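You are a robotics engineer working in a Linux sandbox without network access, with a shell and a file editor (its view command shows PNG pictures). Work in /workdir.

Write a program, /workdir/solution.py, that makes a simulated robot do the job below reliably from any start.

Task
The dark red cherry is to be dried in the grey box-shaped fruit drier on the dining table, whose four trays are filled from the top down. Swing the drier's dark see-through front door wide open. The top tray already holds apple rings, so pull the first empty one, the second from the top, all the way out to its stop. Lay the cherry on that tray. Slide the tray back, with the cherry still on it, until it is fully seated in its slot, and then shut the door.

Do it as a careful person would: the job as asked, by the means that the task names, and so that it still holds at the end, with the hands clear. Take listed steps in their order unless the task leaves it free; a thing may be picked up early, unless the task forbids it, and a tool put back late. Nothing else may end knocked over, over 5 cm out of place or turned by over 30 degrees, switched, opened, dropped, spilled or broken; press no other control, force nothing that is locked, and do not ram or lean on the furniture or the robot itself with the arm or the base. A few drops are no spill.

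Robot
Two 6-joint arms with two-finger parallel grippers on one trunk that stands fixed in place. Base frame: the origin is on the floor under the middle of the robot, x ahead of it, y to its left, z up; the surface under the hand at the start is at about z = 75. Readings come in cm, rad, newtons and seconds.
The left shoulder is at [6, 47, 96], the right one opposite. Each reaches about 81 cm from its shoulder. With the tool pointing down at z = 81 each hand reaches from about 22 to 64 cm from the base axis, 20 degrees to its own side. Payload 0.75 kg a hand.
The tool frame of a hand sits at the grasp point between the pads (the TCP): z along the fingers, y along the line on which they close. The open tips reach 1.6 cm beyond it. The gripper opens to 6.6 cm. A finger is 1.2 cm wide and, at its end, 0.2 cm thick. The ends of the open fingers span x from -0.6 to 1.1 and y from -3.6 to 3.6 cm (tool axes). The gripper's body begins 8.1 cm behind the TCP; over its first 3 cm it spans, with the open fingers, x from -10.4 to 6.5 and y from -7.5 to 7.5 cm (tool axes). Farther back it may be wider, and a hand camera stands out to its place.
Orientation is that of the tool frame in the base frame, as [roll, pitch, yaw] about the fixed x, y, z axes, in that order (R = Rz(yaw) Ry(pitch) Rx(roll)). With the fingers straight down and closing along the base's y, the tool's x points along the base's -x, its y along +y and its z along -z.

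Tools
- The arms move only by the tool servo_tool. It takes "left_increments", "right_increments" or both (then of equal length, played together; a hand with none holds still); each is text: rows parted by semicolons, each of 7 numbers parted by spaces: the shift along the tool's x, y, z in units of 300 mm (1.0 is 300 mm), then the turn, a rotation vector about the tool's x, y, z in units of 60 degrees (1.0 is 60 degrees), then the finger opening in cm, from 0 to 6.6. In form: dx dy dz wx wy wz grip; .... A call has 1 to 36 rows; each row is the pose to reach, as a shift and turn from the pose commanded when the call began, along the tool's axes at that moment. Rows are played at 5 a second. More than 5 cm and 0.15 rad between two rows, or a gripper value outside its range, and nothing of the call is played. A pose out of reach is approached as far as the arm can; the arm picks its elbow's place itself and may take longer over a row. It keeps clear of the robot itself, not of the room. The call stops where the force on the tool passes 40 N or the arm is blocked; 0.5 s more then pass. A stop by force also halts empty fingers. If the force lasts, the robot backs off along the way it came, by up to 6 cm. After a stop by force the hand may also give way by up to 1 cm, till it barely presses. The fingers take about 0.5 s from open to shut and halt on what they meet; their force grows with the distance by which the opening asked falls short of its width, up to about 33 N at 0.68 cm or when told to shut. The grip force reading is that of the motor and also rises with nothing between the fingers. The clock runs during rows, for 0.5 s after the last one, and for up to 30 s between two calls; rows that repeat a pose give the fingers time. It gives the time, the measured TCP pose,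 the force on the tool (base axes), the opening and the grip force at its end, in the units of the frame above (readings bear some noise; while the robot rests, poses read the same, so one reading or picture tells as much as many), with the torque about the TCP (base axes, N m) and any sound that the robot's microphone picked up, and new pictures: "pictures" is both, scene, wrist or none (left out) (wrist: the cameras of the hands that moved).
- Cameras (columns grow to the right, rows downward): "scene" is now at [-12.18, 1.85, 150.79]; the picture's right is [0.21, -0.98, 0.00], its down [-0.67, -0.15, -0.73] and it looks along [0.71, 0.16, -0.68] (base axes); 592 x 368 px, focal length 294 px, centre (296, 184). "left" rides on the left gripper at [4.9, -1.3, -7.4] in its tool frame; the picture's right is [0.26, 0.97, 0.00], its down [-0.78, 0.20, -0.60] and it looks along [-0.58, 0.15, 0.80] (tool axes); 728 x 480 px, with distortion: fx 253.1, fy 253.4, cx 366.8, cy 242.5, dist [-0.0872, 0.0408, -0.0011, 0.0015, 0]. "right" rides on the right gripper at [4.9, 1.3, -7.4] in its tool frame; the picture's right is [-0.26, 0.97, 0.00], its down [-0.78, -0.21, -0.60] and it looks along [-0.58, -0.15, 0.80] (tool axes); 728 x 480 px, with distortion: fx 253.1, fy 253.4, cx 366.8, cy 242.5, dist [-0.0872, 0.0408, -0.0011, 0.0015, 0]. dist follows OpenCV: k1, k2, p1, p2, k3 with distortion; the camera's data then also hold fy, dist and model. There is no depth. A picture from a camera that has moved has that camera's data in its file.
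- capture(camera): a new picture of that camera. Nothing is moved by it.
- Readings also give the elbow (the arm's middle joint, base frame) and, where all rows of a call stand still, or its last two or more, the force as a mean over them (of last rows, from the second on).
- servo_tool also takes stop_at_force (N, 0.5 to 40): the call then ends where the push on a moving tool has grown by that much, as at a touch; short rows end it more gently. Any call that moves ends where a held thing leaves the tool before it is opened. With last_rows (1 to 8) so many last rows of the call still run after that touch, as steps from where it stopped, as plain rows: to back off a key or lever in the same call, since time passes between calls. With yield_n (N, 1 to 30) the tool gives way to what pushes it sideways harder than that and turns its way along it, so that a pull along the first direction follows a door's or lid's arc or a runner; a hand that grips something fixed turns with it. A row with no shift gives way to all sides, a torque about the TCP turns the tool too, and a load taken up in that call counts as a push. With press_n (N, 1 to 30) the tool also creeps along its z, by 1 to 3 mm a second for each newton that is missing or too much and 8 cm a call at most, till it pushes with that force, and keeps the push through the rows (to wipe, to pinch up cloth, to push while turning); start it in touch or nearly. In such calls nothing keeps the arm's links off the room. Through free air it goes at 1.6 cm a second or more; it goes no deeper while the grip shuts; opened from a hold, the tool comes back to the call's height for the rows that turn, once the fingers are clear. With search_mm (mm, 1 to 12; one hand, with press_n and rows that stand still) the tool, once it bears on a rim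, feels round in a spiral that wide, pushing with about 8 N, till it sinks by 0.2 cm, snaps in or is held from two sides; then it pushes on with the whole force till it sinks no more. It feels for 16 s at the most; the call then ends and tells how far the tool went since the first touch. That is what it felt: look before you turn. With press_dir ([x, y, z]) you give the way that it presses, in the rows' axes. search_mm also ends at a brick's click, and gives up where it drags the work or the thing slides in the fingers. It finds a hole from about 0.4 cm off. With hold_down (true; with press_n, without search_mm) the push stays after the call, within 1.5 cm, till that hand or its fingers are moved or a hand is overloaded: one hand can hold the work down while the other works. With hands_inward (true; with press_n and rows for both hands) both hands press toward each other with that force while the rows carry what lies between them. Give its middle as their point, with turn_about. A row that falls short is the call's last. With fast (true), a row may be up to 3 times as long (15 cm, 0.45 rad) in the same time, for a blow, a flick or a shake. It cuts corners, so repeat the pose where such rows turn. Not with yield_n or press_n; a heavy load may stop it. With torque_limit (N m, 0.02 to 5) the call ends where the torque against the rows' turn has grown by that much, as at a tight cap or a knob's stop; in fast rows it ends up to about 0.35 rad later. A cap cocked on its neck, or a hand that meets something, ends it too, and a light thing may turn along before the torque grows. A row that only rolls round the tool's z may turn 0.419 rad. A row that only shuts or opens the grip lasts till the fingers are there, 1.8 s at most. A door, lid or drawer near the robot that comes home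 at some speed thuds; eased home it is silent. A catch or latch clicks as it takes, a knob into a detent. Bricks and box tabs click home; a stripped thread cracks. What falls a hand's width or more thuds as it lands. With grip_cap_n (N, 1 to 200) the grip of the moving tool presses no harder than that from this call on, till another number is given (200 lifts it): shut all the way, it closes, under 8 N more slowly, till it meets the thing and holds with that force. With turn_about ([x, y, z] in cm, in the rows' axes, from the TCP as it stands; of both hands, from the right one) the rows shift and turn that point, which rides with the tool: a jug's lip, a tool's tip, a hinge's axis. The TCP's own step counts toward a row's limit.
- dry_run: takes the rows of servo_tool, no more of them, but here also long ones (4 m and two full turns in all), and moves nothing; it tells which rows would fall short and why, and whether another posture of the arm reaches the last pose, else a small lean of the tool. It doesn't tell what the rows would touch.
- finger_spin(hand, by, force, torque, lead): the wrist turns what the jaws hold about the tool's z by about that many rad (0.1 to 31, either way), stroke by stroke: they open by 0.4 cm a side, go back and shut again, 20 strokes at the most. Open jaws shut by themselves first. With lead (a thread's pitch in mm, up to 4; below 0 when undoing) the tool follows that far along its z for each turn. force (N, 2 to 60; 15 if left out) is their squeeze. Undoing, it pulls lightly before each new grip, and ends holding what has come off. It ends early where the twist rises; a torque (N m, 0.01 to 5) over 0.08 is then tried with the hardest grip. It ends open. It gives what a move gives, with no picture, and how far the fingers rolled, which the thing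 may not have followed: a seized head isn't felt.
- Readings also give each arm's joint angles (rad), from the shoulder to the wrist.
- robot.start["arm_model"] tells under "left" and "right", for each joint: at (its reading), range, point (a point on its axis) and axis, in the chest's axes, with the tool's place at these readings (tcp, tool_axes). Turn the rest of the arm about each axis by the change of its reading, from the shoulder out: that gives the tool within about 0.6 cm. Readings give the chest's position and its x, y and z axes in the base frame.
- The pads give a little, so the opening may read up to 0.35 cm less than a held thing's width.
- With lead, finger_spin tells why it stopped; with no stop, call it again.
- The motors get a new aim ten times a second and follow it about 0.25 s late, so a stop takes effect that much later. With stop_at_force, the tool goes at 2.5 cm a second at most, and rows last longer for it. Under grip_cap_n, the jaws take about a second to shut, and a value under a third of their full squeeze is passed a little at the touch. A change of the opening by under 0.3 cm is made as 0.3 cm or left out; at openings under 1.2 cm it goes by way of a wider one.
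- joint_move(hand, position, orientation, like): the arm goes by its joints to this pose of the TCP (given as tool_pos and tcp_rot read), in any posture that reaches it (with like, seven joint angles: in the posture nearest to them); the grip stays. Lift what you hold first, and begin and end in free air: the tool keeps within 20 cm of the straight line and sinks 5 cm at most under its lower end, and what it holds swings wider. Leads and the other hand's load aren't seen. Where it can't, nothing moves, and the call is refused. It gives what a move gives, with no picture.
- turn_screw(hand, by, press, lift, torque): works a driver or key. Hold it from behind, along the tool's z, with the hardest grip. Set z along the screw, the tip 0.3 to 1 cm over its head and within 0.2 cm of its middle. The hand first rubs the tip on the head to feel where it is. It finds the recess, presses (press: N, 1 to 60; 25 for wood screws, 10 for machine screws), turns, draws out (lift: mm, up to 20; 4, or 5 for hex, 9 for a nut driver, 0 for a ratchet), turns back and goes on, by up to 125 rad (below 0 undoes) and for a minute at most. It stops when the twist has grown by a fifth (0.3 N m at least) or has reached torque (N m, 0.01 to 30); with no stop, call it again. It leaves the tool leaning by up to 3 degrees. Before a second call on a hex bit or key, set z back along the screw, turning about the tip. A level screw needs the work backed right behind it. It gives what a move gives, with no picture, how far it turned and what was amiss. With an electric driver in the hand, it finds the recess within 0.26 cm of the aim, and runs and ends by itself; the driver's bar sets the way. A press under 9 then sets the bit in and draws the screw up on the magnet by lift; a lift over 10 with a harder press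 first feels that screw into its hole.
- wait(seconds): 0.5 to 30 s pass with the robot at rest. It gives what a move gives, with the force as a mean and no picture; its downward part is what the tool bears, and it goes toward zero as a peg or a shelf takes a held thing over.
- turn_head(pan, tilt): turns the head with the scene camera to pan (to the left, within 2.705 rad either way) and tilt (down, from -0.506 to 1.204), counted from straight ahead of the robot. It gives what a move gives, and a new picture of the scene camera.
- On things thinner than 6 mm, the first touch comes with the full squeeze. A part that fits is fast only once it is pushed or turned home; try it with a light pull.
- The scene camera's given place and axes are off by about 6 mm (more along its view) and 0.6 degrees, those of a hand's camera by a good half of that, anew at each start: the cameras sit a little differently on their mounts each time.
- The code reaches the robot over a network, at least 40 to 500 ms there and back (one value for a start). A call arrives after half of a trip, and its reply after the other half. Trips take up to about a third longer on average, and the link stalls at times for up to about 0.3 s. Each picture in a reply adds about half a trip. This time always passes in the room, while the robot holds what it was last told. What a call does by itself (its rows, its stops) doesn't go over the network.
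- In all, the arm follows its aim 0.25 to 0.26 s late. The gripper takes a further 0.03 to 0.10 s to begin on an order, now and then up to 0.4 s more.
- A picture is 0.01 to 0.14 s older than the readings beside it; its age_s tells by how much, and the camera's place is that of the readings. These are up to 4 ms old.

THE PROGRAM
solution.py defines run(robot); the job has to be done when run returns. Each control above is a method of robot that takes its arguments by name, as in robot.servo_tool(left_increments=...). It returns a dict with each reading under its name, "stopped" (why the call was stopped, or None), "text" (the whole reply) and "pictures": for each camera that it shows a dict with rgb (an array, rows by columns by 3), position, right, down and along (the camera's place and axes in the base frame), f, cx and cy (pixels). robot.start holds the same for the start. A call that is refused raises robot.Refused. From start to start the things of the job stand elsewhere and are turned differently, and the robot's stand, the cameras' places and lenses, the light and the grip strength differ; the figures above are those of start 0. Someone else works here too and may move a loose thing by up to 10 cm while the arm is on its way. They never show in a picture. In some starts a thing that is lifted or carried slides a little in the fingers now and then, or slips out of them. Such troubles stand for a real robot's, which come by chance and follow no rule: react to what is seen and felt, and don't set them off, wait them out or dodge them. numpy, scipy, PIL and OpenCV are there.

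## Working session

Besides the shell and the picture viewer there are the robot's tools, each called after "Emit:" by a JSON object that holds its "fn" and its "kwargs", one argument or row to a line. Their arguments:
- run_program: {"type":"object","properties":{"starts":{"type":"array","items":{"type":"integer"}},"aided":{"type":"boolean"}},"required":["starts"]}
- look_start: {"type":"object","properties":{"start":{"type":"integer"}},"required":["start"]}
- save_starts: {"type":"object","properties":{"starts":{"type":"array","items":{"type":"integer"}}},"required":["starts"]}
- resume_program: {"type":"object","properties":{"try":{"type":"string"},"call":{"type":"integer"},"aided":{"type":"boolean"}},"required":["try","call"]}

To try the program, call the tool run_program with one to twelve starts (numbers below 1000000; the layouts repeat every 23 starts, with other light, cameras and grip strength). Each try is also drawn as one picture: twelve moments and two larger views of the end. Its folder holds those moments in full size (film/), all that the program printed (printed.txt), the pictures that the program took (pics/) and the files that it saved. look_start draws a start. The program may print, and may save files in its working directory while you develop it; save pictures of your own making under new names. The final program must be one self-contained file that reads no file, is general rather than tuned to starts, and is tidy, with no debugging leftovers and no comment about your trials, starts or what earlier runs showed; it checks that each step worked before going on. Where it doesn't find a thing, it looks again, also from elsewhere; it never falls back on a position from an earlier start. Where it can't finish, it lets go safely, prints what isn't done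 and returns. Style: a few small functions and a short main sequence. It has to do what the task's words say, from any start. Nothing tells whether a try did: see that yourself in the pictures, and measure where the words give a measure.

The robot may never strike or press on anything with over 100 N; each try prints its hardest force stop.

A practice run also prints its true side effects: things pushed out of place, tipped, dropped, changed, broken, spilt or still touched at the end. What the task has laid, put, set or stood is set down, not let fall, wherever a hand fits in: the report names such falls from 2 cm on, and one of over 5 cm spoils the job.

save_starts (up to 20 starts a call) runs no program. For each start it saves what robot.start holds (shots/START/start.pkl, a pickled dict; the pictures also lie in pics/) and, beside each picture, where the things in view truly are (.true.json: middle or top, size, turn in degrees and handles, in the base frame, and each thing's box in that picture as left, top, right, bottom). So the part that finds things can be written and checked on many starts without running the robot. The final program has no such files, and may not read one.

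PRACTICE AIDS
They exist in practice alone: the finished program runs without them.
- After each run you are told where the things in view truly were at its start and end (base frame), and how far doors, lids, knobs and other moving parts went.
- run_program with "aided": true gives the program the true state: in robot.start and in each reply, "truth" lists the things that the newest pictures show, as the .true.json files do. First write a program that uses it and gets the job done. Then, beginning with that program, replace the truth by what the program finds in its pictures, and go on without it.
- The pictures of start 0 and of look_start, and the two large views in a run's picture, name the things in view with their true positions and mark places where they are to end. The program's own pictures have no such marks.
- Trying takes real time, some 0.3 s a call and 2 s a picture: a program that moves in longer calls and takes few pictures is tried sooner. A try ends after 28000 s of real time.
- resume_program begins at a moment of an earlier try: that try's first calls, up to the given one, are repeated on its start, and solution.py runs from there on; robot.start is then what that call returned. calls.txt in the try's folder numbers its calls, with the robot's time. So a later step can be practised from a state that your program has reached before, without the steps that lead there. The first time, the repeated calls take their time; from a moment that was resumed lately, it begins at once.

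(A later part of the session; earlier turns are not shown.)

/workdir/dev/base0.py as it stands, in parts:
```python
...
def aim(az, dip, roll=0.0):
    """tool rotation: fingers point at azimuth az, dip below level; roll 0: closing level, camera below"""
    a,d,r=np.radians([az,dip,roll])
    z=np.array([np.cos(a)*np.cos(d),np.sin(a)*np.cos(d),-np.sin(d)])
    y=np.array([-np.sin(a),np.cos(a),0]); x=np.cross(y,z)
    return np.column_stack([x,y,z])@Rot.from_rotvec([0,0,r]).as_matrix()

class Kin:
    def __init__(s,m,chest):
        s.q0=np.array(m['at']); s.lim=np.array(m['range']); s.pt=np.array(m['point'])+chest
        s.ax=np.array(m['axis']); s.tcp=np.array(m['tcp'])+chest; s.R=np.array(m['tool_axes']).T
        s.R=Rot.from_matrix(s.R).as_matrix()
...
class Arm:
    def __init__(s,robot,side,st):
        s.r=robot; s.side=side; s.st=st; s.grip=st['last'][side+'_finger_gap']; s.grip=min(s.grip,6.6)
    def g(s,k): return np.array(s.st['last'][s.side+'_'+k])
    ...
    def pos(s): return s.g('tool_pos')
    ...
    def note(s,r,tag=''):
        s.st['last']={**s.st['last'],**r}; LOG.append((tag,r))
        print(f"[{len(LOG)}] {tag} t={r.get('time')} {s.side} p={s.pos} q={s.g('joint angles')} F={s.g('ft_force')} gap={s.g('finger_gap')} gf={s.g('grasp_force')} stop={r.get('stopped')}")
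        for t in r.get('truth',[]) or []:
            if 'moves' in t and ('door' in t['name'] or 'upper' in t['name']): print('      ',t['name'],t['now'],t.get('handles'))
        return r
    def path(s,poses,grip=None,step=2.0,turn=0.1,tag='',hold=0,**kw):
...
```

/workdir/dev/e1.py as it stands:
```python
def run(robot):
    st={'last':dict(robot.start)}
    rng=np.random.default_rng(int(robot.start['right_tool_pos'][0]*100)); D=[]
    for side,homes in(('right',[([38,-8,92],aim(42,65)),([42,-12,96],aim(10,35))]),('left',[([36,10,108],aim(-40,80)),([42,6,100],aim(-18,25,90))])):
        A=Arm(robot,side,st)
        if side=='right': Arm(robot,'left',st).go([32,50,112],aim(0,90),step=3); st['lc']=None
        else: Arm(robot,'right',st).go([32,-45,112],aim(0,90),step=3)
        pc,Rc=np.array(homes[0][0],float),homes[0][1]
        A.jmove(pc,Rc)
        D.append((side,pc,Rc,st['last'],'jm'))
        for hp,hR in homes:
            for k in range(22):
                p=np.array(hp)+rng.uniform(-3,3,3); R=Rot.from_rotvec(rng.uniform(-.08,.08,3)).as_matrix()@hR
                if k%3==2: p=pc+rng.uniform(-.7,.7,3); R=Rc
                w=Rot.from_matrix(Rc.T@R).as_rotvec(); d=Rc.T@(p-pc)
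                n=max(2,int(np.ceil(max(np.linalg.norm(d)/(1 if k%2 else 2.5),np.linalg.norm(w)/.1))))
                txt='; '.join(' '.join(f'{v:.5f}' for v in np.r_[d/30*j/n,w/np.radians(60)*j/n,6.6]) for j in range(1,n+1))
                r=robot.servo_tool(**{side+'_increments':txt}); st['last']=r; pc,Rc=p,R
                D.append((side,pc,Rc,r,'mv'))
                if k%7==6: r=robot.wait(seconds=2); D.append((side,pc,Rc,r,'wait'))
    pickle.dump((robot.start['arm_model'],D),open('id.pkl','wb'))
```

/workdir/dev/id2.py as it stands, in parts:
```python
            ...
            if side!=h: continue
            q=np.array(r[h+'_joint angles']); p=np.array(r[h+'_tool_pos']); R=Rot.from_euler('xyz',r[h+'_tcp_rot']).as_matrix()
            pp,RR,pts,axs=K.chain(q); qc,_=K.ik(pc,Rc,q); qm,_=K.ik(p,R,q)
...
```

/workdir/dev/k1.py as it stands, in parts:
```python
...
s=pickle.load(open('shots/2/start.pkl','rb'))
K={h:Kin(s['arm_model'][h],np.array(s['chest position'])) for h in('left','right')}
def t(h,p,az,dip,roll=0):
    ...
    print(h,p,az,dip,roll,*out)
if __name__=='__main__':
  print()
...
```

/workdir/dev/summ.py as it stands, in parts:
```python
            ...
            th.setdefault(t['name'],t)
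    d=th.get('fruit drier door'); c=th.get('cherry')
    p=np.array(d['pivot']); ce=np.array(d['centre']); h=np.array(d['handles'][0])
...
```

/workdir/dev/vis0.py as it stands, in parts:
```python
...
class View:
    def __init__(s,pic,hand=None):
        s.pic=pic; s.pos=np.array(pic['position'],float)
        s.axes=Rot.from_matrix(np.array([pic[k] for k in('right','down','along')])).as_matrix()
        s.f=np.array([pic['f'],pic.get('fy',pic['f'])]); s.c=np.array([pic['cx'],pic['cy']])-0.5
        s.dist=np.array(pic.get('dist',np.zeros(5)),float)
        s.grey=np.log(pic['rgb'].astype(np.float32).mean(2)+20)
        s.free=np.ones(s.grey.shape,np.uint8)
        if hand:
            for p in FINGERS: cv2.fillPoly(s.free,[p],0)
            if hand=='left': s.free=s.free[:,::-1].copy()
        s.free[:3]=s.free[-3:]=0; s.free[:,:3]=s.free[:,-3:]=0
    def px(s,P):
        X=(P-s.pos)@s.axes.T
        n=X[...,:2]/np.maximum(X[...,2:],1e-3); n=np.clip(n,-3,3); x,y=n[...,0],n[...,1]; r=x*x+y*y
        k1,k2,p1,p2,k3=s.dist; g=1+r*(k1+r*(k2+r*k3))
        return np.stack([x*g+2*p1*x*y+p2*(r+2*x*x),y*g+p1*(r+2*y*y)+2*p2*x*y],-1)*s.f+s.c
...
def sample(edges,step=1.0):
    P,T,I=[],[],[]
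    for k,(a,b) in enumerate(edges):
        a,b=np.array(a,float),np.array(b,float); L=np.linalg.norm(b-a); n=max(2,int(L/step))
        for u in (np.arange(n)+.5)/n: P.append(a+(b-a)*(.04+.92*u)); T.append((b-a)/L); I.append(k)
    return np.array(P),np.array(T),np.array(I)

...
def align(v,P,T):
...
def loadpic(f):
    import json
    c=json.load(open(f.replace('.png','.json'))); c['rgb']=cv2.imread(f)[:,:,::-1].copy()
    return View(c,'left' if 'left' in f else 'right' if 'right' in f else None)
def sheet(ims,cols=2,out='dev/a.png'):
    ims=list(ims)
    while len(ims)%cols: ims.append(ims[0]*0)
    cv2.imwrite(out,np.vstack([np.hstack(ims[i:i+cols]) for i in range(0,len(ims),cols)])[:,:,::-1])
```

View /workdir/dev/a.png

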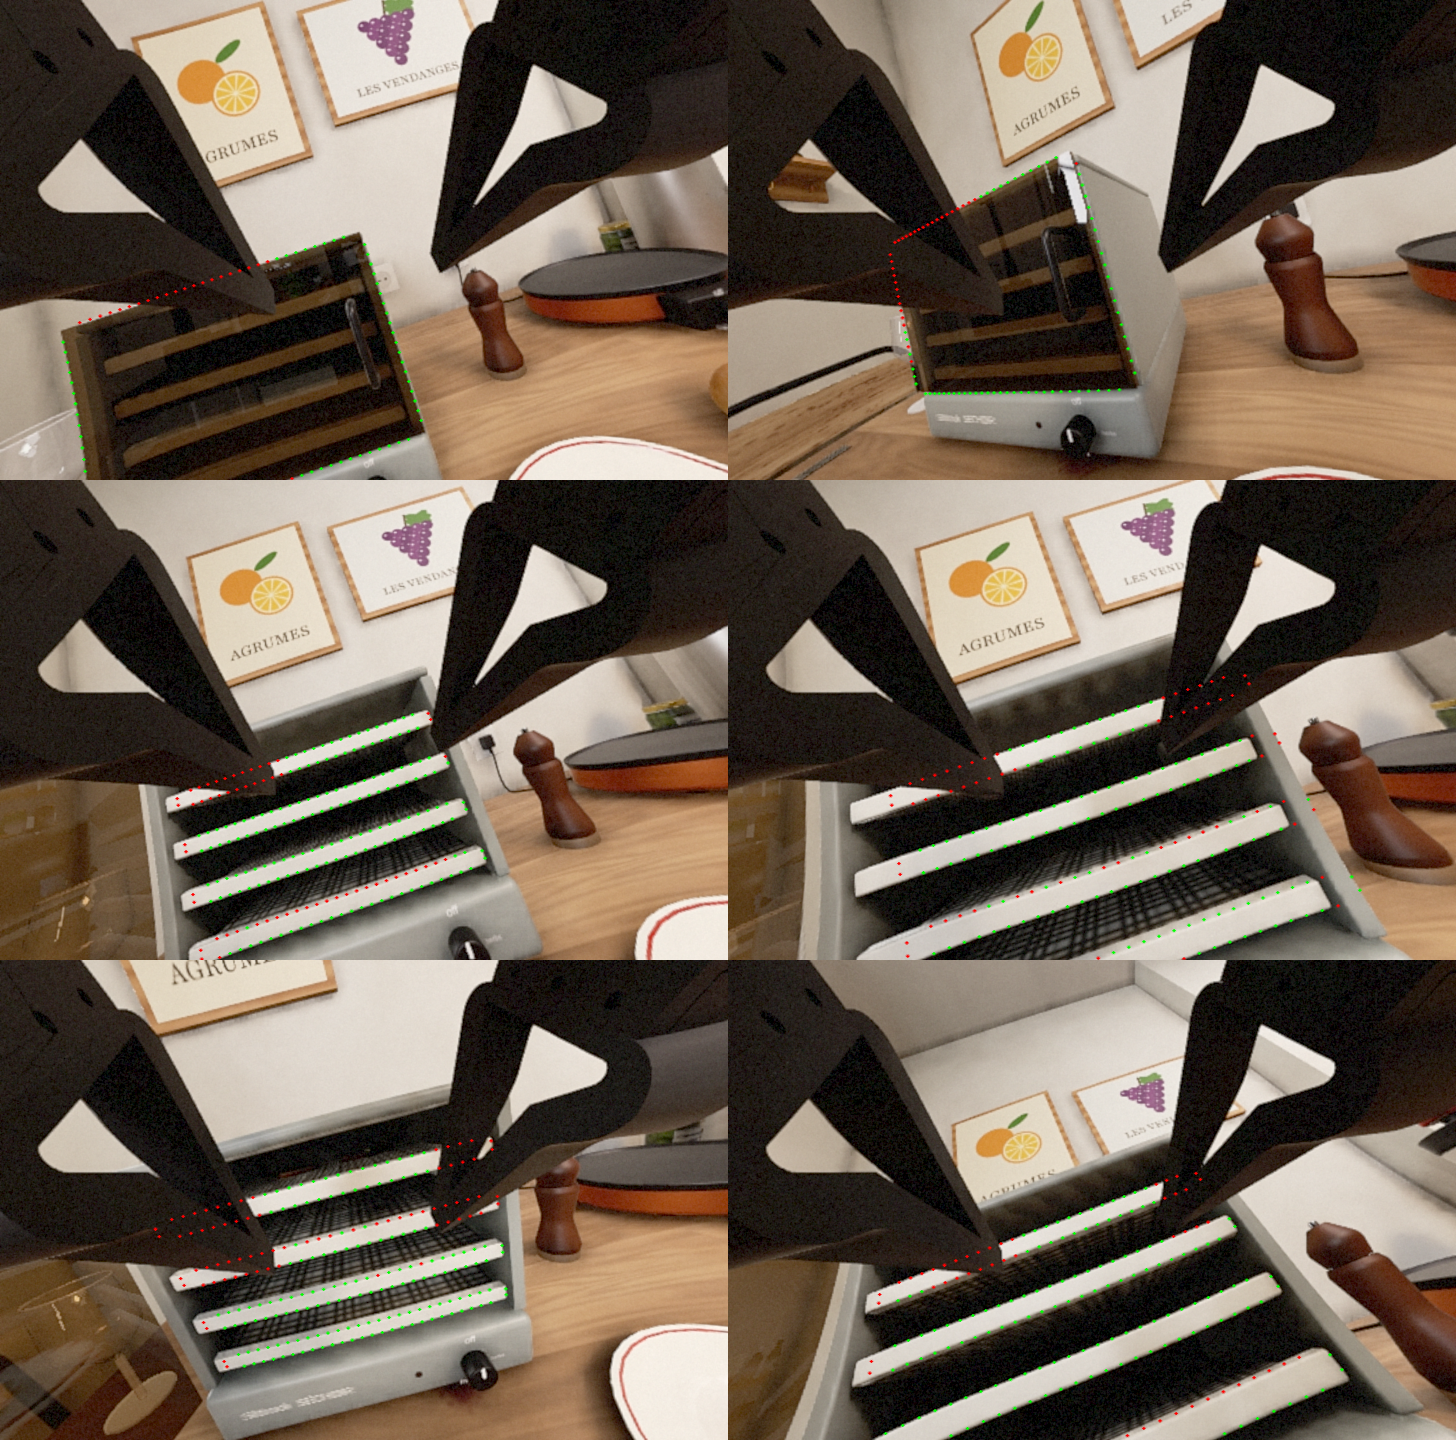

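```bash
cd /workdir; cat > dev/t2.py <<'E'
import sys,time,pickle,json; sys.path.insert(0,'dev')
from vis0 import *
np.set_printoptions(precision=2,suppress=True,linewidth=170)
o=np.array([58,3,0])
def bars(zc,hw,h,dp):
    ed=[]
    for z in(96.4,92,87.6,83.2):
        xt=1.9+dp*(zc>z+h); xb=1.9+dp*(zc<z-h)
        ed+=[((xt,hw,z+h),(xt,-hw,z+h)),((1.9,-hw,z+h),(1.9,-hw,z-h)),((xb,-hw,z-h),(xb,hw,z-h)),((1.9,hw,z-h),(1.9,hw,z+h))]
    return ed
V=[loadpic(f'runs/005_start0/pics/{k}_right.png') for k in('027','028','029','030')]
for hw,h,dp in[(13.3,.7,.8),(13.5,.7,.8),(13.7,.7,.8),(13.5,.7,.5),(13.5,.7,1.),(13.5,.7,1.5),(13.5,.65,1.),(13.5,.75,1.)]:
    tot=[]
    for v in V:
        P,T,I=sample(bars(v.pos[2],hw,h,dp)); x,inl,e,ok=align(v,P+o,T); tot.append(f'{inl.sum()}/{ok.sum()} {np.abs(e[ok]).mean():.2f} {x[3:]}')
    print(hw,h,dp,*tot)
v=loadpic('shots/19/pics/000_scene.png')
def hit(v,u,z): r=np.r_[(np.array(u)-v.c)/v.f,1]@v.axes; return v.pos+r*(z-v.pos[2])/r[2]
print('platform edge',hit(v,(296,244),83.3),hit(v,(296,244),80),'table edge',hit(v,(296,227),75),hit(v,(173,227),75))
crops=[]
for i in range(23):
    s=pickle.load(open(f'shots/{i}/start.pkl','rb'))
    th=[t for c in('scene','left','right') for t in json.load(open(f'shots/{i}/pics/000_{c}.true.json'))['things'] if t['name']=='cherry']
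    ch=np.array(th[0]['centre']) if th else {4:np.array([46,-7,76]),12:np.array([48,-7,76])}[i]
    v=View(s['pictures']['scene']); u=np.rint(v.px(ch)).astype(int)
    crops.append(cv2.resize(v.pic['rgb'][u[1]-12:u[1]+12,u[0]-12:u[0]+12],(240,240),interpolation=cv2.INTER_NEAREST))
sheet(crops,6)
E
python3 dev/t2.py
```

```text
13.3 0.7 0.8 192/192 0.30 [ 0.01 -0.04 -0.63] 152/152 0.28 [ 0.08  0.04 -0.25] 161/161 0.12 [ 0.21 -0.23 -0.38] 112/140 0.73 [-0.13  0.01  0.02]
13.5 0.7 0.8 201/201 0.27 [ 0.08  0.45 -0.4 ] 158/162 0.29 [ 0.1   0.22 -0.25] 170/170 0.12 [ 0.08 -0.15 -0.49] 126/150 0.52 [-0.04  0.53 -0.05]
13.7 0.7 0.8 196/196 0.27 [ 0.06  0.15 -0.46] 153/157 0.28 [ 0.08  0.4  -0.28] 169/169 0.16 [ 0.26  0.24 -0.39] 113/138 0.65 [-0.06  0.23 -0.  ]
13.5 0.7 0.5 200/200 0.24 [ 0.11  0.35 -0.64] 161/162 0.44 [ 0.1   0.19 -0.47] 149/170 0.68 [ 0.03 -0.27 -0.5 ] 120/144 0.72 [-0.06 -2.24 -0.39]
13.5 0.7 1.0 200/201 0.41 [ 0.08  0.54 -0.15] 154/161 0.52 [ 0.12  0.2  -0.04] 171/171 0.48 [ 0.3  -0.05 -0.26] 126/147 0.61 [-0.04  0.55 -0.15]
13.5 0.7 1.5 149/201 0.81 [0.11 0.62 0.08] 112/145 0.77 [ 0.   -0.74  0.86] 119/138 0.83 [1.2  0.14 1.09] 111/140 0.71 [ 0.01  0.53 -0.32]
13.5 0.65 1.0 200/200 0.26 [-0.04  0.57 -0.48] 158/158 0.33 [-0.1   0.27 -0.42] 171/171 0.16 [-0.    0.01 -0.5 ] 124/151 0.64 [-0.13  0.71 -0.05]
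13.5 0.75 1.0 172/201 0.76 [0.34 0.26 0.32] 132/152 0.83 [0.33 0.16 0.67] 155/164 0.79 [ 0.87 -1.62  0.22] 122/126 0.77 [ 0.21 -0.02 -0.51]
platform edge [17.45 -0.01 83.3 ] [18.96 -0.01 80.  ] table edge [27.27 -0.01 75.  ] [27.14 40.78 75.  ]
```

View /workdir/dev/a.png

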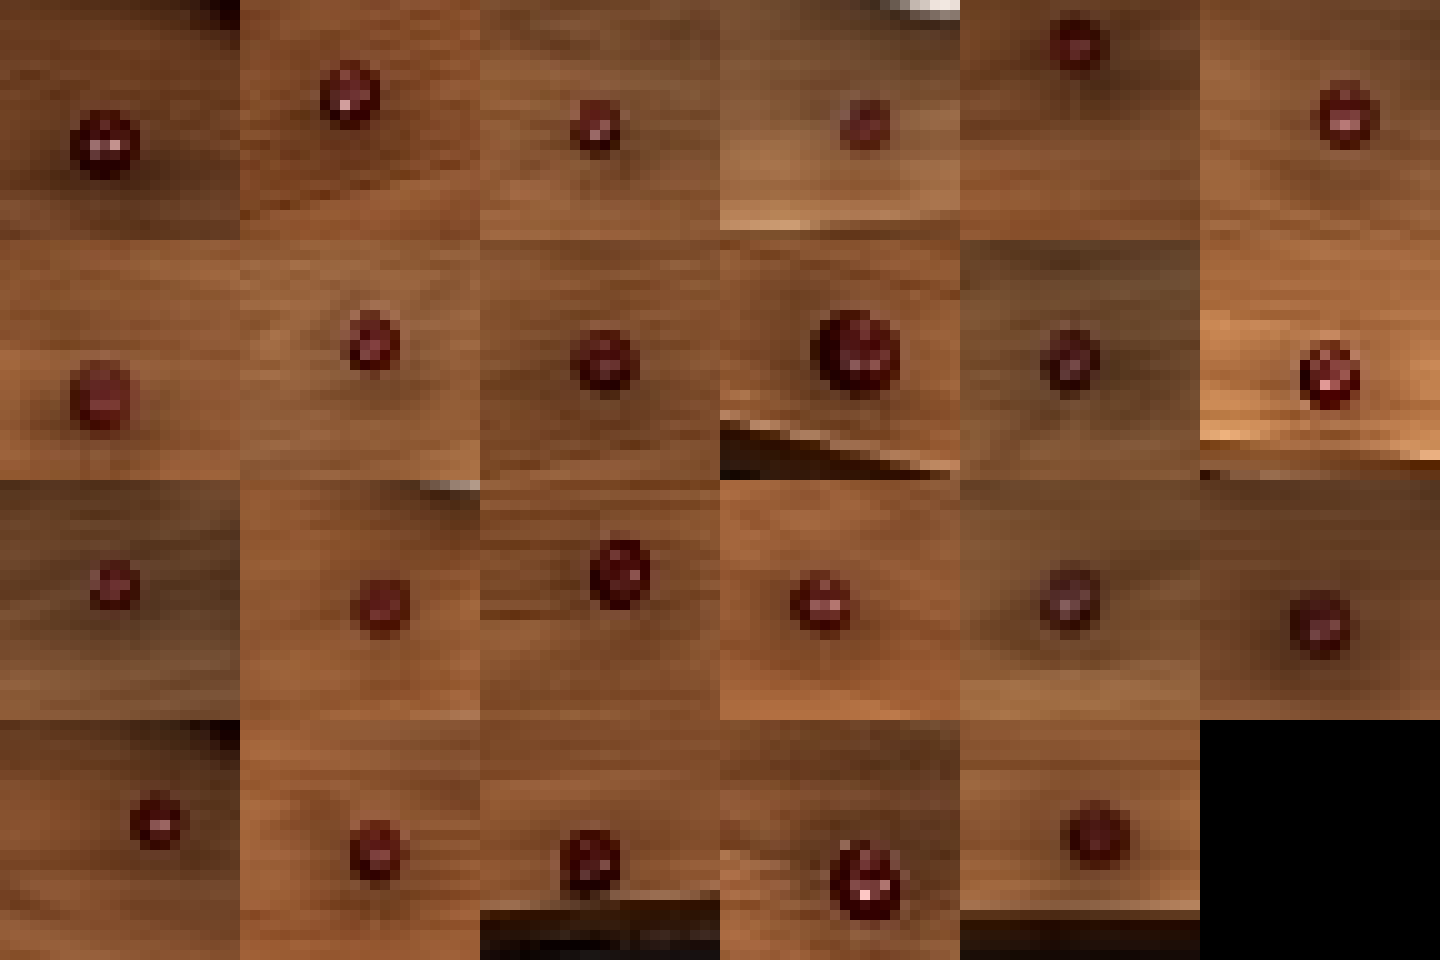

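```bash
cd /workdir; cat > dev/main.py <<'E'
"""Put the cherry on the second tray of the fruit drier, then close tray and door.

The right hand works the door's handle and carries the cherry; the left hand swings the
door through its wide part and works the tray. Lengths are in cm, named angles in degrees.
"""
import cv2
import numpy as np
from scipy.ndimage import map_coordinates
from scipy.spatial.transform import Rotation

# The drier in its own frame: x into it from the middle of its front, y to the left, z up
# from the floor.
TABLE, SILL, TOP, HALF, DEPTH = 75.0, 81.3, 101.1, 14.9, 30.0
HANDLE = (26.9, 2.4, 91.5)          # along the door from its hinge, out from it, height
WIDE = 108.0
BAR_X, BAR_HALF, BAR_DEPTH, BAR_HEIGHT = 1.9, 13.5, 0.8, 1.36
BAR_Z = (96.4, 92.0, 87.6, 83.2)
TRAY_Z, MESH_Z, TRAVEL = BAR_Z[1], 91.3, 18.0
CHERRY_R = 1.05

# The gripper in its tool frame, and where its open fingers are in the right hand's picture.
OPEN = 6.6
NEST = np.array([0.4, 0.0, 0.85])
HULL = np.array([(x, y, z) for z in (-8.1, -11.1)
                 for x, y in ((-10.4, 2.5), (-10.4, -2.5), (-3, 7.5), (-3, -7.5),
                              (3, 7.5), (3, -7.5), (6.5, 2.5), (6.5, -2.5))])
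FINGERS = ([(440, 155), (728, 145), (728, 480), (600, 480), (520, 365), (440, 195)],
           [(290, 193), (303, 225), (280, 400), (262, 460), (235, 480), (0, 480), (0, 295),
            (120, 280)])
UP = np.array([0.0, 0.0, 1.0])


class Failed(Exception):
    """A step could not be done."""


# ---------------------------------------------------------------- geometry

def turn(vector):
    return Rotation.from_rotvec(vector).as_matrix()


def turn_of(matrix):
    return Rotation.from_matrix(matrix).as_rotvec()


def unit(v):
    return v / (np.linalg.norm(v, axis=-1, keepdims=True) + 1e-9)


def pointing(heading, dip, roll=0.0):
    """Tool axes for fingers that point so; without roll they close along a level line."""
    return Rotation.from_euler("ZYZ", [heading, 90 + dip, roll], degrees=True).as_matrix()


def on_door(angle, along, out, z):
    a = np.radians(angle)
    return np.array([0.1 - along * np.sin(a) - out * np.cos(a),
                     HALF - along * np.cos(a) + out * np.sin(a), z])


class Frame:
    """Where the drier stands in the base frame."""

    def __init__(self, origin, yaw):
        self.origin, self.yaw = np.array(origin, float), yaw
        self.axes = turn(UP * np.radians(yaw))

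    def base(self, points):
        return np.asarray(points, float) @ self.axes.T + self.origin

    def local(self, points):
        return (points - self.origin) @ self.axes

    def shifted(self, by):
        return Frame(self.origin + by, self.yaw)


# ---------------------------------------------------------------- arms

class Arm:
    """One arm. It allows for the lag by which friction keeps each joint behind its aim."""

    def __init__(self, robot, side):
        self.robot, self.side = robot, side
        model, chest = robot.start["arm_model"][side], np.array(robot.start["chest position"])
        self.zero, self.limits = np.array(model["at"]), np.array(model["range"])
        self.joints, self.axes = np.array(model["point"]) + chest, np.array(model["axis"])
        self.tool = np.array(model["tcp"]) + chest, turn(turn_of(np.array(model["tool_axes"]).T))
        self.read(robot.start)
        self.aim, self.grip = self.q, OPEN

    def read(self, reply):
        self.pos = np.array(reply[self.side + "_tool_pos"])
        self.rot = Rotation.from_euler("xyz", reply[self.side + "_tcp_rot"]).as_matrix()
        self.gap = reply[self.side + "_finger_gap"]
        self.q = self.solve(self.pos, self.rot, reply[self.side + "_joint angles"])[0]

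    def chain(self, q):
        """Tool place and axes, and the joints' points and axes, at these joint angles."""
        rot, shift, points, axes = np.eye(3), np.zeros(3), [], []
        for point, axis, step in zip(self.joints, self.axes,
                                     turn(self.axes * (q - self.zero)[:, None])):
            points.append(rot @ point + shift)
            axes.append(rot @ axis)
            rot = rot @ step
            shift = points[-1] - rot @ point
        return rot @ self.tool[0] + shift, rot @ self.tool[1], np.array(points), np.array(axes)

    def solve(self, pos, rot, q):
        """Joint angles near q for a pose, and by how much they miss it."""
        q = np.array(q, float)
        for _ in range(40):
            at, facing, points, axes = self.chain(q)
            miss = np.r_[pos - at, 20 * turn_of(rot @ facing.T)]
            if np.linalg.norm(miss) < 0.005:
                break
            jac = np.r_[np.cross(axes, at - points).T, 20 * axes.T]
            step = jac.T @ np.linalg.solve(jac @ jac.T + np.eye(6), miss)
            q = np.clip(q + step * min(1, 0.3 / np.abs(step).max()), *self.limits.T)
        return q, np.linalg.norm(miss)

    def reaches(self, pos, rot):
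        return np.linalg.norm(pos - 20 * rot[:, 2] - self.joints[1]) < 58.3

    def heading(self, pos):
        return np.degrees(np.arctan2(*(pos - self.joints[1])[1::-1]))

    def lags(self, q):
        """Each joint's lag after turning down and up; lifting lags by the weight's lever."""
        at, _, points, axes = self.chain(q)
        upper, fore = (0.5 * (at + points[5]) - points[[1, 3]]) @ np.cross(axes[1], UP)
        return (np.array([-0.003, -0.0009 * upper, 0, -0.00057 * fore, -0.007, -0.004, -0.004]),
                np.array([0.0034, -0.0014, 0, 0.0016, 0.003, 0.0066, 0.0047]))

    def plan(self, poses, step):
        """Joint aims, one a row, that take the tool straight from pose to pose."""
        q, lag = self.q, np.clip(self.aim - self.q, *self.lags(self.q))
        wanted, turned_at, aims = lag, q, []
        for (p0, r0), (p1, r1) in zip([(self.pos, self.rot)] + poses, poses):
            swing = turn_of(r0.T @ r1)
            count = int(max(np.linalg.norm(p1 - p0) / step, np.linalg.norm(swing) / 0.07)) + 1
            for part in np.arange(1, count + 1) / count:
                q = self.solve(p0 + (p1 - p0) * part, r0 @ turn(swing * part), q)[0]
                low, high = self.lags(q)
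                moved = np.abs(q - turned_at) > 0.002
                wanted = np.where(moved, np.where(q > turned_at, high, low), wanted)
                turned_at = np.where(moved, q, turned_at)
                lag = lag + np.clip(wanted - lag, -0.021, 0.021)
                aims.append(q + lag)
        return aims + [q + wanted] * 2

    def play(self, aims, **options):
        p0, r0 = self.chain(self.aim)[:2]
        rows = [np.r_[(p - p0) @ r0 / 30, turn_of(r0.T @ r) / np.radians(60), self.grip]
                for p, r, _, _ in map(self.chain, aims)]
        text = "; ".join(" ".join(f"{v:.5f}" for v in row) for row in rows)
        reply = self.robot.servo_tool(**{self.side + "_increments": text}, **options)
        self.read(reply)
        self.aim = self.q if reply["stopped"] else aims[-1]
        return not reply["stopped"]

    def follow(self, poses, step=2.0, grip=None):
        """Go through the poses at step cm a row; false if the robot stopped on the way."""
        self.grip = self.grip if grip is None else grip
        aims = self.plan(poses, step)
        return all(self.play(part) for part in np.array_split(aims, (len(aims) + 35) // 36))

    def go(self, pos, rot=None, **how):
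        return self.follow([(pos, self.rot if rot is None else rot)], **how)

    def settle(self, pos, rot, **how):
        """Go to a pose in free air and correct what is left over."""
        for _ in range(3):
            self.go(pos, rot, **how)
            if np.linalg.norm(self.pos - pos) < 0.25:
                break

    def fingers(self, grip, cap=200):
        """Open or shut the fingers and wait until they are at rest."""
        self.grip = grip
        for _ in range(5):
            before = self.gap
            self.play([self.aim] * 2, grip_cap_n=cap)
            if abs(self.gap - grip) < 0.2 or abs(self.gap - before) < 0.08:
                break

    def look(self):
        return View(self.robot.capture(camera=self.side)["pictures"][self.side], self.side)

    def park(self):
        side = 1 if self.side == "left" else -1
        self.go(np.array([29, 40 * side, 111.0]), pointing(0, 85), grip=OPEN)


# ---------------------------------------------------------------- pictures

class View:
    """A picture with its camera."""

    def __init__(self, picture, hand=None):
        self.pos = np.array(picture["position"], float)
        self.axes = turn(turn_of([picture[k] for k in ("right", "down", "along")]))
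        self.focal = np.array([picture["f"], picture.get("fy", picture["f"])])
        self.centre = np.array([picture["cx"], picture["cy"]]) - 0.5
        self.dist = picture.get("dist", np.zeros(5))
        self.rgb = picture["rgb"].astype(np.float32)
        self.grey = self.rgb.mean(2)
        self.free = np.pad(np.ones(np.array(self.grey.shape) - 6, np.uint8), 3)
        if hand:
            cv2.fillPoly(self.free, [np.array(outline) for outline in FINGERS], 0)
            self.free = self.free[:, ::-1] if hand == "left" else self.free

    def pixels(self, points):
        seen = (points - self.pos) @ self.axes.T
        x, y = (np.clip(seen[..., k] / np.maximum(seen[..., 2], 1e-3), -3, 3) for k in (0, 1))
        k1, k2, p1, p2, k3 = self.dist
        r = x * x + y * y
        gain = 1 + r * (k1 + r * (k2 + r * k3))
        bent = [x * gain + 2 * p1 * x * y + p2 * (r + 2 * x * x),
                y * gain + 2 * p2 * x * y + p1 * (r + 2 * y * y)]
        return np.stack(bent, -1) * self.focal + self.centre

    def across(self, points, tangents):
        """Pixels of edge points, and the way across each edge toward its brighter side."""
        uv = self.pixels(points)
        along = unit(self.pixels(points + 0.2 * tangents) - uv)
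        return uv, along[..., ::-1] * (-1, 1)

    def slopes(self, blur):
        smooth = cv2.GaussianBlur(np.log(self.grey + 20), (0, 0), blur)
        return np.dstack([cv2.Sobel(smooth, -1, 1, 0), cv2.Sobel(smooth, -1, 0, 1)]) * blur / 3.2

    def match(self, points, tangents, slopes):
        """How well the picture's edges agree with these."""
        uv, normal = self.across(points, tangents)
        steep = np.clip((lookup(slopes, uv) * normal).sum(-1), -0.3, 0.6)
        return (steep * lookup(self.free, uv)).mean(-1)

    def snap(self, points, tangents, reach):
        """The picture's edge within reach pixels of each edge point, and whether there is one."""
        uv, normal = self.across(points, tangents)
        steps = np.arange(-reach - 1, reach + 1.01, 0.5)
        line = smooth_lookup(cv2.GaussianBlur(self.grey, (0, 0), 1.0),
                             uv[:, None] + normal[:, None] * steps[:, None])
        rise, steps = line[:, 4:] - line[:, :-4], steps[2:-2]
        best = (rise * np.exp(-0.5 * (steps / reach) ** 2)).argmax(1)
        edge, each = uv + normal * steps[best, None], np.arange(len(uv))
        clear = rise[each, best] > 3 + 0.06 * line[each, best + 2]
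        return edge, normal, clear & (lookup(self.free, edge) > 0) & (abs(steps[best]) < reach)


def lookup(image, uv):
    column, row = np.moveaxis(np.rint(uv).astype(int), -1, 0)
    return image[np.clip(row, 0, image.shape[0] - 1), np.clip(column, 0, image.shape[1] - 1)]


def smooth_lookup(image, uv):
    return map_coordinates(image, [uv[..., 1], uv[..., 0]], order=1, mode="nearest")


def scene(robot):
    return View(robot.capture(camera="scene")["pictures"]["scene"])


def outline(*chains):
    """Points and tangents along chains of corners, each walked with the brighter side on the right."""
    points, tangents = [], []
    for corners in map(np.array, chains):
        for a, b in zip(corners, corners[1:]):
            count = max(2, int(np.linalg.norm(b - a)))
            points += [a + (b - a) * part for part in np.linspace(0.07, 0.93, count)]
            tangents += [unit(b - a)] * count
    return np.array(points), np.array(tangents)


def door_outline(angle):
    return outline([on_door(angle, along, 0, z) for along, z in
                    ((0, SILL), (2 * HALF, SILL), (2 * HALF, TOP), (0, TOP), (0, SILL))])


def drier_outline():
    lid = outline([(0, HALF, TOP), (DEPTH, HALF, TOP)], [(DEPTH, -HALF, TOP), (0, -HALF, TOP)])
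    return tuple(np.r_[a, b] for a, b in zip(door_outline(0), lid))


def bars_outline(eye_z, heights=BAR_Z):
    chains = []
    for z in heights:
        top, bottom = z + BAR_HEIGHT / 2, z - BAR_HEIGHT / 2
        back = BAR_X + BAR_DEPTH * (eye_z > top)
        chains += [[(back, BAR_HALF, top), (back, -BAR_HALF, top)],
                   [(BAR_X, -BAR_HALF, top), (BAR_X, -BAR_HALF, bottom),
                    (BAR_X, BAR_HALF, bottom), (BAR_X, BAR_HALF, top)]]
    return outline(*chains)


def displaced(edges, change, about):
    """Edges turned about a point by change[:3] and shifted by change[3:]; changes may be many."""
    rot = turn(change[..., :3]).swapaxes(-1, -2)
    return (edges[0] - about) @ rot + about + change[..., None, 3:], edges[1] @ rot


def refine(view, edges, change, about, spread):
    """Fit a displacement to the picture's edges; also gives the share of points that agree."""
    for reach in (8, 6, 4, 3, 3):
        edge, normal, found = view.snap(*displaced(edges, change, about), reach)
        for _ in range(3):
            trials = change + 1e-4 * np.eye(7, 6, -1)
            misses = ((view.pixels(displaced(edges, trials, about)[0]) - edge) * normal).sum(-1)
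            miss, jac = misses[0], (misses[1:] - misses[0]) / 1e-4
            weighed = jac * found / (4 + (6 * miss / reach) ** 2)
            change = change - np.linalg.solve(weighed @ jac.T + np.diag(spread ** -2.0),
                                              weighed @ miss + change / spread ** 2)
    return change, np.mean(found & (np.abs(miss) < 1.5))


def fit(view, edges, guesses, about, spread, blur):
    """The best fit that starts from one of the most promising guesses."""
    slopes, sparse = view.slopes(blur), (edges[0][::2], edges[1][::2])
    scores = np.concatenate([view.match(*displaced(sparse, part, about), slopes)
                             for part in np.array_split(guesses, len(guesses) // 1000 + 1)])
    fits = []
    for _ in range(4):
        guess = guesses[scores.argmax()]
        fits.append(refine(view, edges, guess, about, np.array(spread, float)))
        scores[np.linalg.norm((guesses - guess) * [40, 40, 40, 1, 1, 1], axis=1) < 2.5] = -1
    return max(fits, key=lambda result: result[1])


def grid(*ranges):
    return np.stack(np.meshgrid(*ranges), -1).reshape(-1, len(ranges)).astype(float)


def find_drier(robot):
    """The drier's frame, from the head camera."""
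    guesses = grid([0], [0], np.radians(np.arange(-30, 31, 5)),
                   np.arange(40, 76, 1.0), np.arange(-25, 31, 1.0), [0])
    for pan, tilt in ((0.0, 0.72), (0.25, 0.65), (-0.25, 0.8)):
        view = View(robot.turn_head(pan=pan, tilt=tilt)["pictures"]["scene"])
        change, share = fit(view, drier_outline(), guesses, np.zeros(3),
                            [1e-4, 1e-4, 0.5, 100, 100, 1e-2], blur=2)
        note("drier", change, share)
        if share > 0.55:
            return Frame(change[3:], np.degrees(change[2]))
    raise Failed("the drier was not found")


def sight(arm, drier, edges):
    """The drier's frame in this arm's own readings, from its camera; None if it isn't seen."""
    view = arm.look()
    edges = drier.base(edges[0]), edges[1] @ drier.axes.T
    sweep = np.radians(np.arange(-10, 10.1, 1.25))
    guesses = grid(sweep, sweep, np.radians(np.arange(-8, 8.1, 2)), [0], [0], [-1.5, 0, 1.5])
    guesses = (guesses.reshape(-1, 3) @ view.axes).reshape(-1, 6)
    change, share = fit(view, edges, guesses, view.pos, [0.08] * 3 + [1.5] * 3, blur=4)
    in_view = lookup(view.free, view.pixels(displaced(edges, change, view.pos)[0])).mean()
    truly = view.pos + (arm.pos - view.pos - change[3:]) @ turn(change[:3])
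    note("sight", arm.side, np.degrees(change[:3]), arm.pos - truly, share, in_view)
    if share < max(0.25, 0.7 * in_view) or np.linalg.norm(arm.pos - truly) > 3.5:
        return None
    return drier.shifted(arm.pos - truly)


def door_angle(robot, drier):
    view = scene(robot)
    angles = np.arange(-2, 114, 0.5)
    points, tangents = map(np.array, zip(*map(door_outline, angles)))
    eye = drier.local(view.pos) - on_door(0, 0, 0, 0)
    outside = np.sign([eye @ (on_door(a, 0, 1, 0) - on_door(a, 0, 0, 0)) for a in angles])
    scores = view.match(drier.base(points), tangents @ drier.axes.T * outside[:, None, None],
                        view.slopes(1.2))
    note("door", angles[scores.argmax()], scores.max())
    return angles[scores.argmax()]


def crimson(view):
    red, green, blue = np.moveaxis(cv2.GaussianBlur(view.rgb, (0, 0), 0.7), -1, 0)
    return (red - 2 * green + blue) / (red + 25)


def rings(view, centres, radius, count):
    """Pixels on a circle round each centre, square to the line of sight."""
    ray = unit(centres - view.pos)
    side = unit(np.cross(ray, UP))
    a = np.linspace(0, 2 * np.pi, count, endpoint=False)[:, None]
    return view.pixels(centres[..., None, :] + radius * (
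        side[..., None, :] * np.cos(a) + np.cross(ray, side)[..., None, :] * np.sin(a)))


def spot_cherry(view, places):
    """That one of the places where the picture shows a crimson ball of the cherry's size, or None."""
    tint = np.pad(crimson(view)[1:-1, 1:-1], 1)
    inside = np.sort(smooth_lookup(tint, rings(view, places, 0.65, 10)))
    around = np.sort(smooth_lookup(tint, rings(view, places, 1.75, 16)))
    scores = inside[:, :7].mean(1) - np.maximum(around[:, -5:].mean(1), 0)
    note("spot", places[scores.argmax()], scores.max())
    if scores.max() < 0.15:
        return None
    near = np.linalg.norm(places - places[scores.argmax()], axis=1) < 1.5
    return places[near & (scores > 0.8 * scores.max())].mean(0)


def measure_cherry(view, centre):
    """The cherry's centre from its outline in a close picture, or None if that isn't round."""
    tint, radii = crimson(view), np.arange(0.4, 1.8, 0.02)
    for _ in range(3):
        spokes = np.stack([rings(view, centre, r, 36) for r in radii], 1)
        lines = smooth_lookup(tint, spokes)
        ground, skin = np.median(lines[:, -10:]), np.percentile(lines[:, :15], 70)
        red = lines > ground + 0.35 * (skin - ground)
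        rim = spokes[np.arange(36), len(radii) - 1 - red[:, ::-1].argmax(1)]
        for _ in range(4):
            misses = (rings(view, centre + 1e-3 * np.eye(4, 3, -1), CHERRY_R, 36) - rim)
            misses = (misses * unit(spokes[:, -1] - spokes[:, 0])).sum(-1)
            miss, jac = misses[0], (misses[1:] - misses[0]) / 1e-3
            weighed = jac / (1 + (miss / max(1.0, 1.5 * np.median(abs(miss)))) ** 2) ** 2
            centre = centre - np.clip(np.linalg.solve(weighed @ jac.T + np.eye(3), weighed @ miss), -1, 1)
    note("measure", centre, np.sort(abs(miss))[[18, 24, 32]])
    return centre if np.mean(abs(miss) < 2.5) > 0.6 else None
E
cat > dev/t3.py <<'E'
import sys,time,pickle,json; sys.path.insert(0,'dev')
import main as M, numpy as np, cv2
from main import *
np.set_printoptions(precision=2,suppress=True,linewidth=170)
M.note=lambda *a: print('   ',*a)
def load(f):
    c=json.load(open(f.replace('.png','.json'))); c['rgb']=cv2.imread(f)[:,:,::-1].copy(); return c
class Fake:
    def __init__(s,p): s.p=p
    def turn_head(s,**k): return {'pictures':{'scene':s.p}}
    capture=turn_head
if __name__=='__main__':
  print(pointing(10,35,90))
  for i in range(23):
    s=pickle.load(open(f'shots/{i}/start.pkl','rb'))
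    th={t['name']:t for c in('scene','left','right') for t in json.load(open(f'shots/{i}/pics/000_{c}.true.json'))['things']}
    pv=np.array(th['fruit drier door']['pivot'])-[.1,14.9,85]; print(i,pv,th.get('cherry',{}).get('centre'))
    M.note=lambda *a: None
    try: d=find_drier(Fake(s['pictures']['scene'])); print('    err',d.origin-pv,'%.1f'%d.yaw,end='')
    except Failed: d=Frame(pv,0); print('    none',end='')
    M.note=lambda *a: print('   ',*a)
    spot_cherry(View(s['pictures']['scene']),d.base(grid(np.arange(-33,-2,.25),np.arange(-40,25,.25),[76])))
  d=Frame([58.3,3,0],0)
  for f in['004_start0/pics/001','004_start0/pics/016','005_start0/pics/025','006_start0/pics/033']:
    p=load(f'runs/{f}_scene.png')
    if '001' in f: d=find_drier(Fake(p))
    door_angle(Fake(p),d)
  for k in(34,35,36,37,39,40,41,42):
    v=View(load(f'runs/006_start0/pics/0{k}_right.png'),'right')
    c=spot_cherry(v,grid(np.arange(35,55,.25),np.arange(-12,8,.25),[76])); measure_cherry(v,c)
E
python3 dev/t3.py
```

```text
[[-0.17  0.56  0.81]
 [ 0.98  0.1   0.14]
 [-0.    0.82 -0.57]]
0 [58.  3.  0.] [50.1, -0.6, 76.0]
    err [-0.75  0.4  -0.  ] -0.5    spot [49.22 -0.04 76.  ] 0.2833757
1 [53. -2.  0.] [31.1, -8.4, 76.0]
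    none    spot [32.   -8.25 76.  ] 0.22569448
2 [58.  3.  0.] [41.6, 0.5, 76.0]
    none    spot [41.75  0.75 76.  ] 0.20788316
3 [63.  8.  0.] [36.7, -10.8, 76.0]
    none    spot [ 36.25 -11.5   76.  ] 0.19455835
4 [58. -2.  0.] None
    err [ 1.71 -0.58  0.  ] -1.2    spot [49.87 -7.13 76.  ] 0.24126884
5 [53.  8.  0.] [38.4, -2.2, 76.0]
    err [ 0.35 -0.98 -0.  ] 0.5    spot [38.92 -2.85 76.  ] 0.2423557
6 [53. -2.  0.] [25.9, -9.6, 76.0]
    err [-1.12  1.   -0.  ] 0.5    spot [24.45 -9.   76.  ] 0.25732085
7 [58.  3.  0.] [37.3, 3.0, 76.0]
    err [ 0.64 -0.06 -0.  ] -0.6    spot [38.13  2.65 76.  ] 0.2705888
8 [53. -2.  0.] [30.8, -10.8, 76.0]
    err [ 0.64 -0.27  0.  ] -1.2    spot [ 30.96 -10.81  76.  ] 0.28967497
9 [53. -2.  0.] [25.3, -15.7, 76.0]
    err [ 0.28  0.02 -0.  ] 0.6    spot [ 25.43 -15.78  76.  ] 0.35441285
10 [58.  3.  0.] [41.5, 2.3, 76.0]
    none    spot [41.75  2.75 76.  ] 0.24398458
11 [58.  3.  0.] [30.2, -7.3, 76.0]
    err [ 0.03 -0.31  0.  ] -2.5    spot [29.55 -7.56 76.  ] 0.2946061
12 [58.  3.  0.] None
    err [ 0.93 -0.64 -0.  ] -2.5    spot [49.04 -6.46 76.  ] 0.25277537
13 [53.  8.  0.] [27.5, -10.0, 76.0]
    err [-0.23 -3.27  0.  ] -2.3    spot [ 27.14 -10.52  76.  ] 0.22113328
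14 [53.  8.  0.] [28.7, -3.0, 76.0]
    err [ 1.47 -0.24  0.  ] 0.2    spot [29.77 -3.35 76.  ] 0.32278562
15 [58.  3.  0.] [35.3, 1.8, 76.0]
    err [-0.1   1.07  0.  ] -0.5    spot [35.14  2.76 76.  ] 0.21890515
16 [53. -2.  0.] [42.9, -3.2, 76.0]
    none    spot [43.25 -2.75 76.  ] 0.18317708
17 [58.  3.  0.] [34.8, -7.9, 76.0]
    none    spot [34.25 -7.5  76.  ] 0.22973344
18 [53.  8.  0.] [46.3, 2.8, 76.0]
    err [ 1.57 -1.2   0.  ] -0.3    spot [47.54  1.84 76.  ] 0.23238401
19 [58.  3.  0.] [37.8, -2.8, 76.0]
    err [-0.29 -0.09  0.  ] 0.4    spot [37.5  -3.25 76.  ] 0.25370795
20 [53.  8.  0.] [24.0, 0.0, 76.0]
    err [-0.23  0.57  0.  ] 0.9    spot [23.39  0.61 76.  ] 0.29341966
21 [53. -2.  0.] [40.0, -7.2, 76.0]
    err [-1.37 -0.61 -0.  ] 0.1    spot [38.64 -7.88 76.  ] 0.3196754
22 [53. -2.  0.] [25.1, -14.2, 76.0]
    err [ 0.61 -0.33  0.  ] 0.9    spot [ 25.54 -14.75  76.  ] 0.2450842
    drier [-0.    0.   -0.01 57.41  3.42 -0.  ] 0.717948717948718
    door -1.5 0.5041486096635648
    door 53.5 0.38377969048167265
    door 105.0 0.5151971882207914
    door 105.0 0.5207332276993927
    spot [49.75 -0.75 76.  ] 0.41559634
    measure [49.56 -1.01 75.93] [0.17 0.24 0.48]
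    spot [45.5 -2.5 76. ] 0.44964376
    measure [45.62 -2.74 75.78] [0.49 0.76 1.02]
    spot [41.75 -4.   76.  ] 0.4003988
    measure [41.89 -4.09 75.77] [0.36 0.55 1.36]
    spot [41.25 -4.25 76.  ] 0.33012658
    measure [41.94 -3.9  75.64] [0.26 0.29 1.21]
    spot [41.25 -4.25 76.  ] 0.36201704
    measure [41.93 -3.91 75.66] [0.32 0.62 0.7 ]
    spot [41.25 -4.25 76.  ] 0.31515533
    measure [41.95 -3.85 75.6 ] [0.3  0.74 0.76]
    spot [41.25 -4.25 76.  ] 0.3624609
    measure [41.96 -3.9  75.66] [0.31 0.52 0.8 ]
    spot [41.25 -4.25 76.  ] 0.3215725
    measure [41.92 -3.89 75.67] [0.25 0.31 0.81]
```

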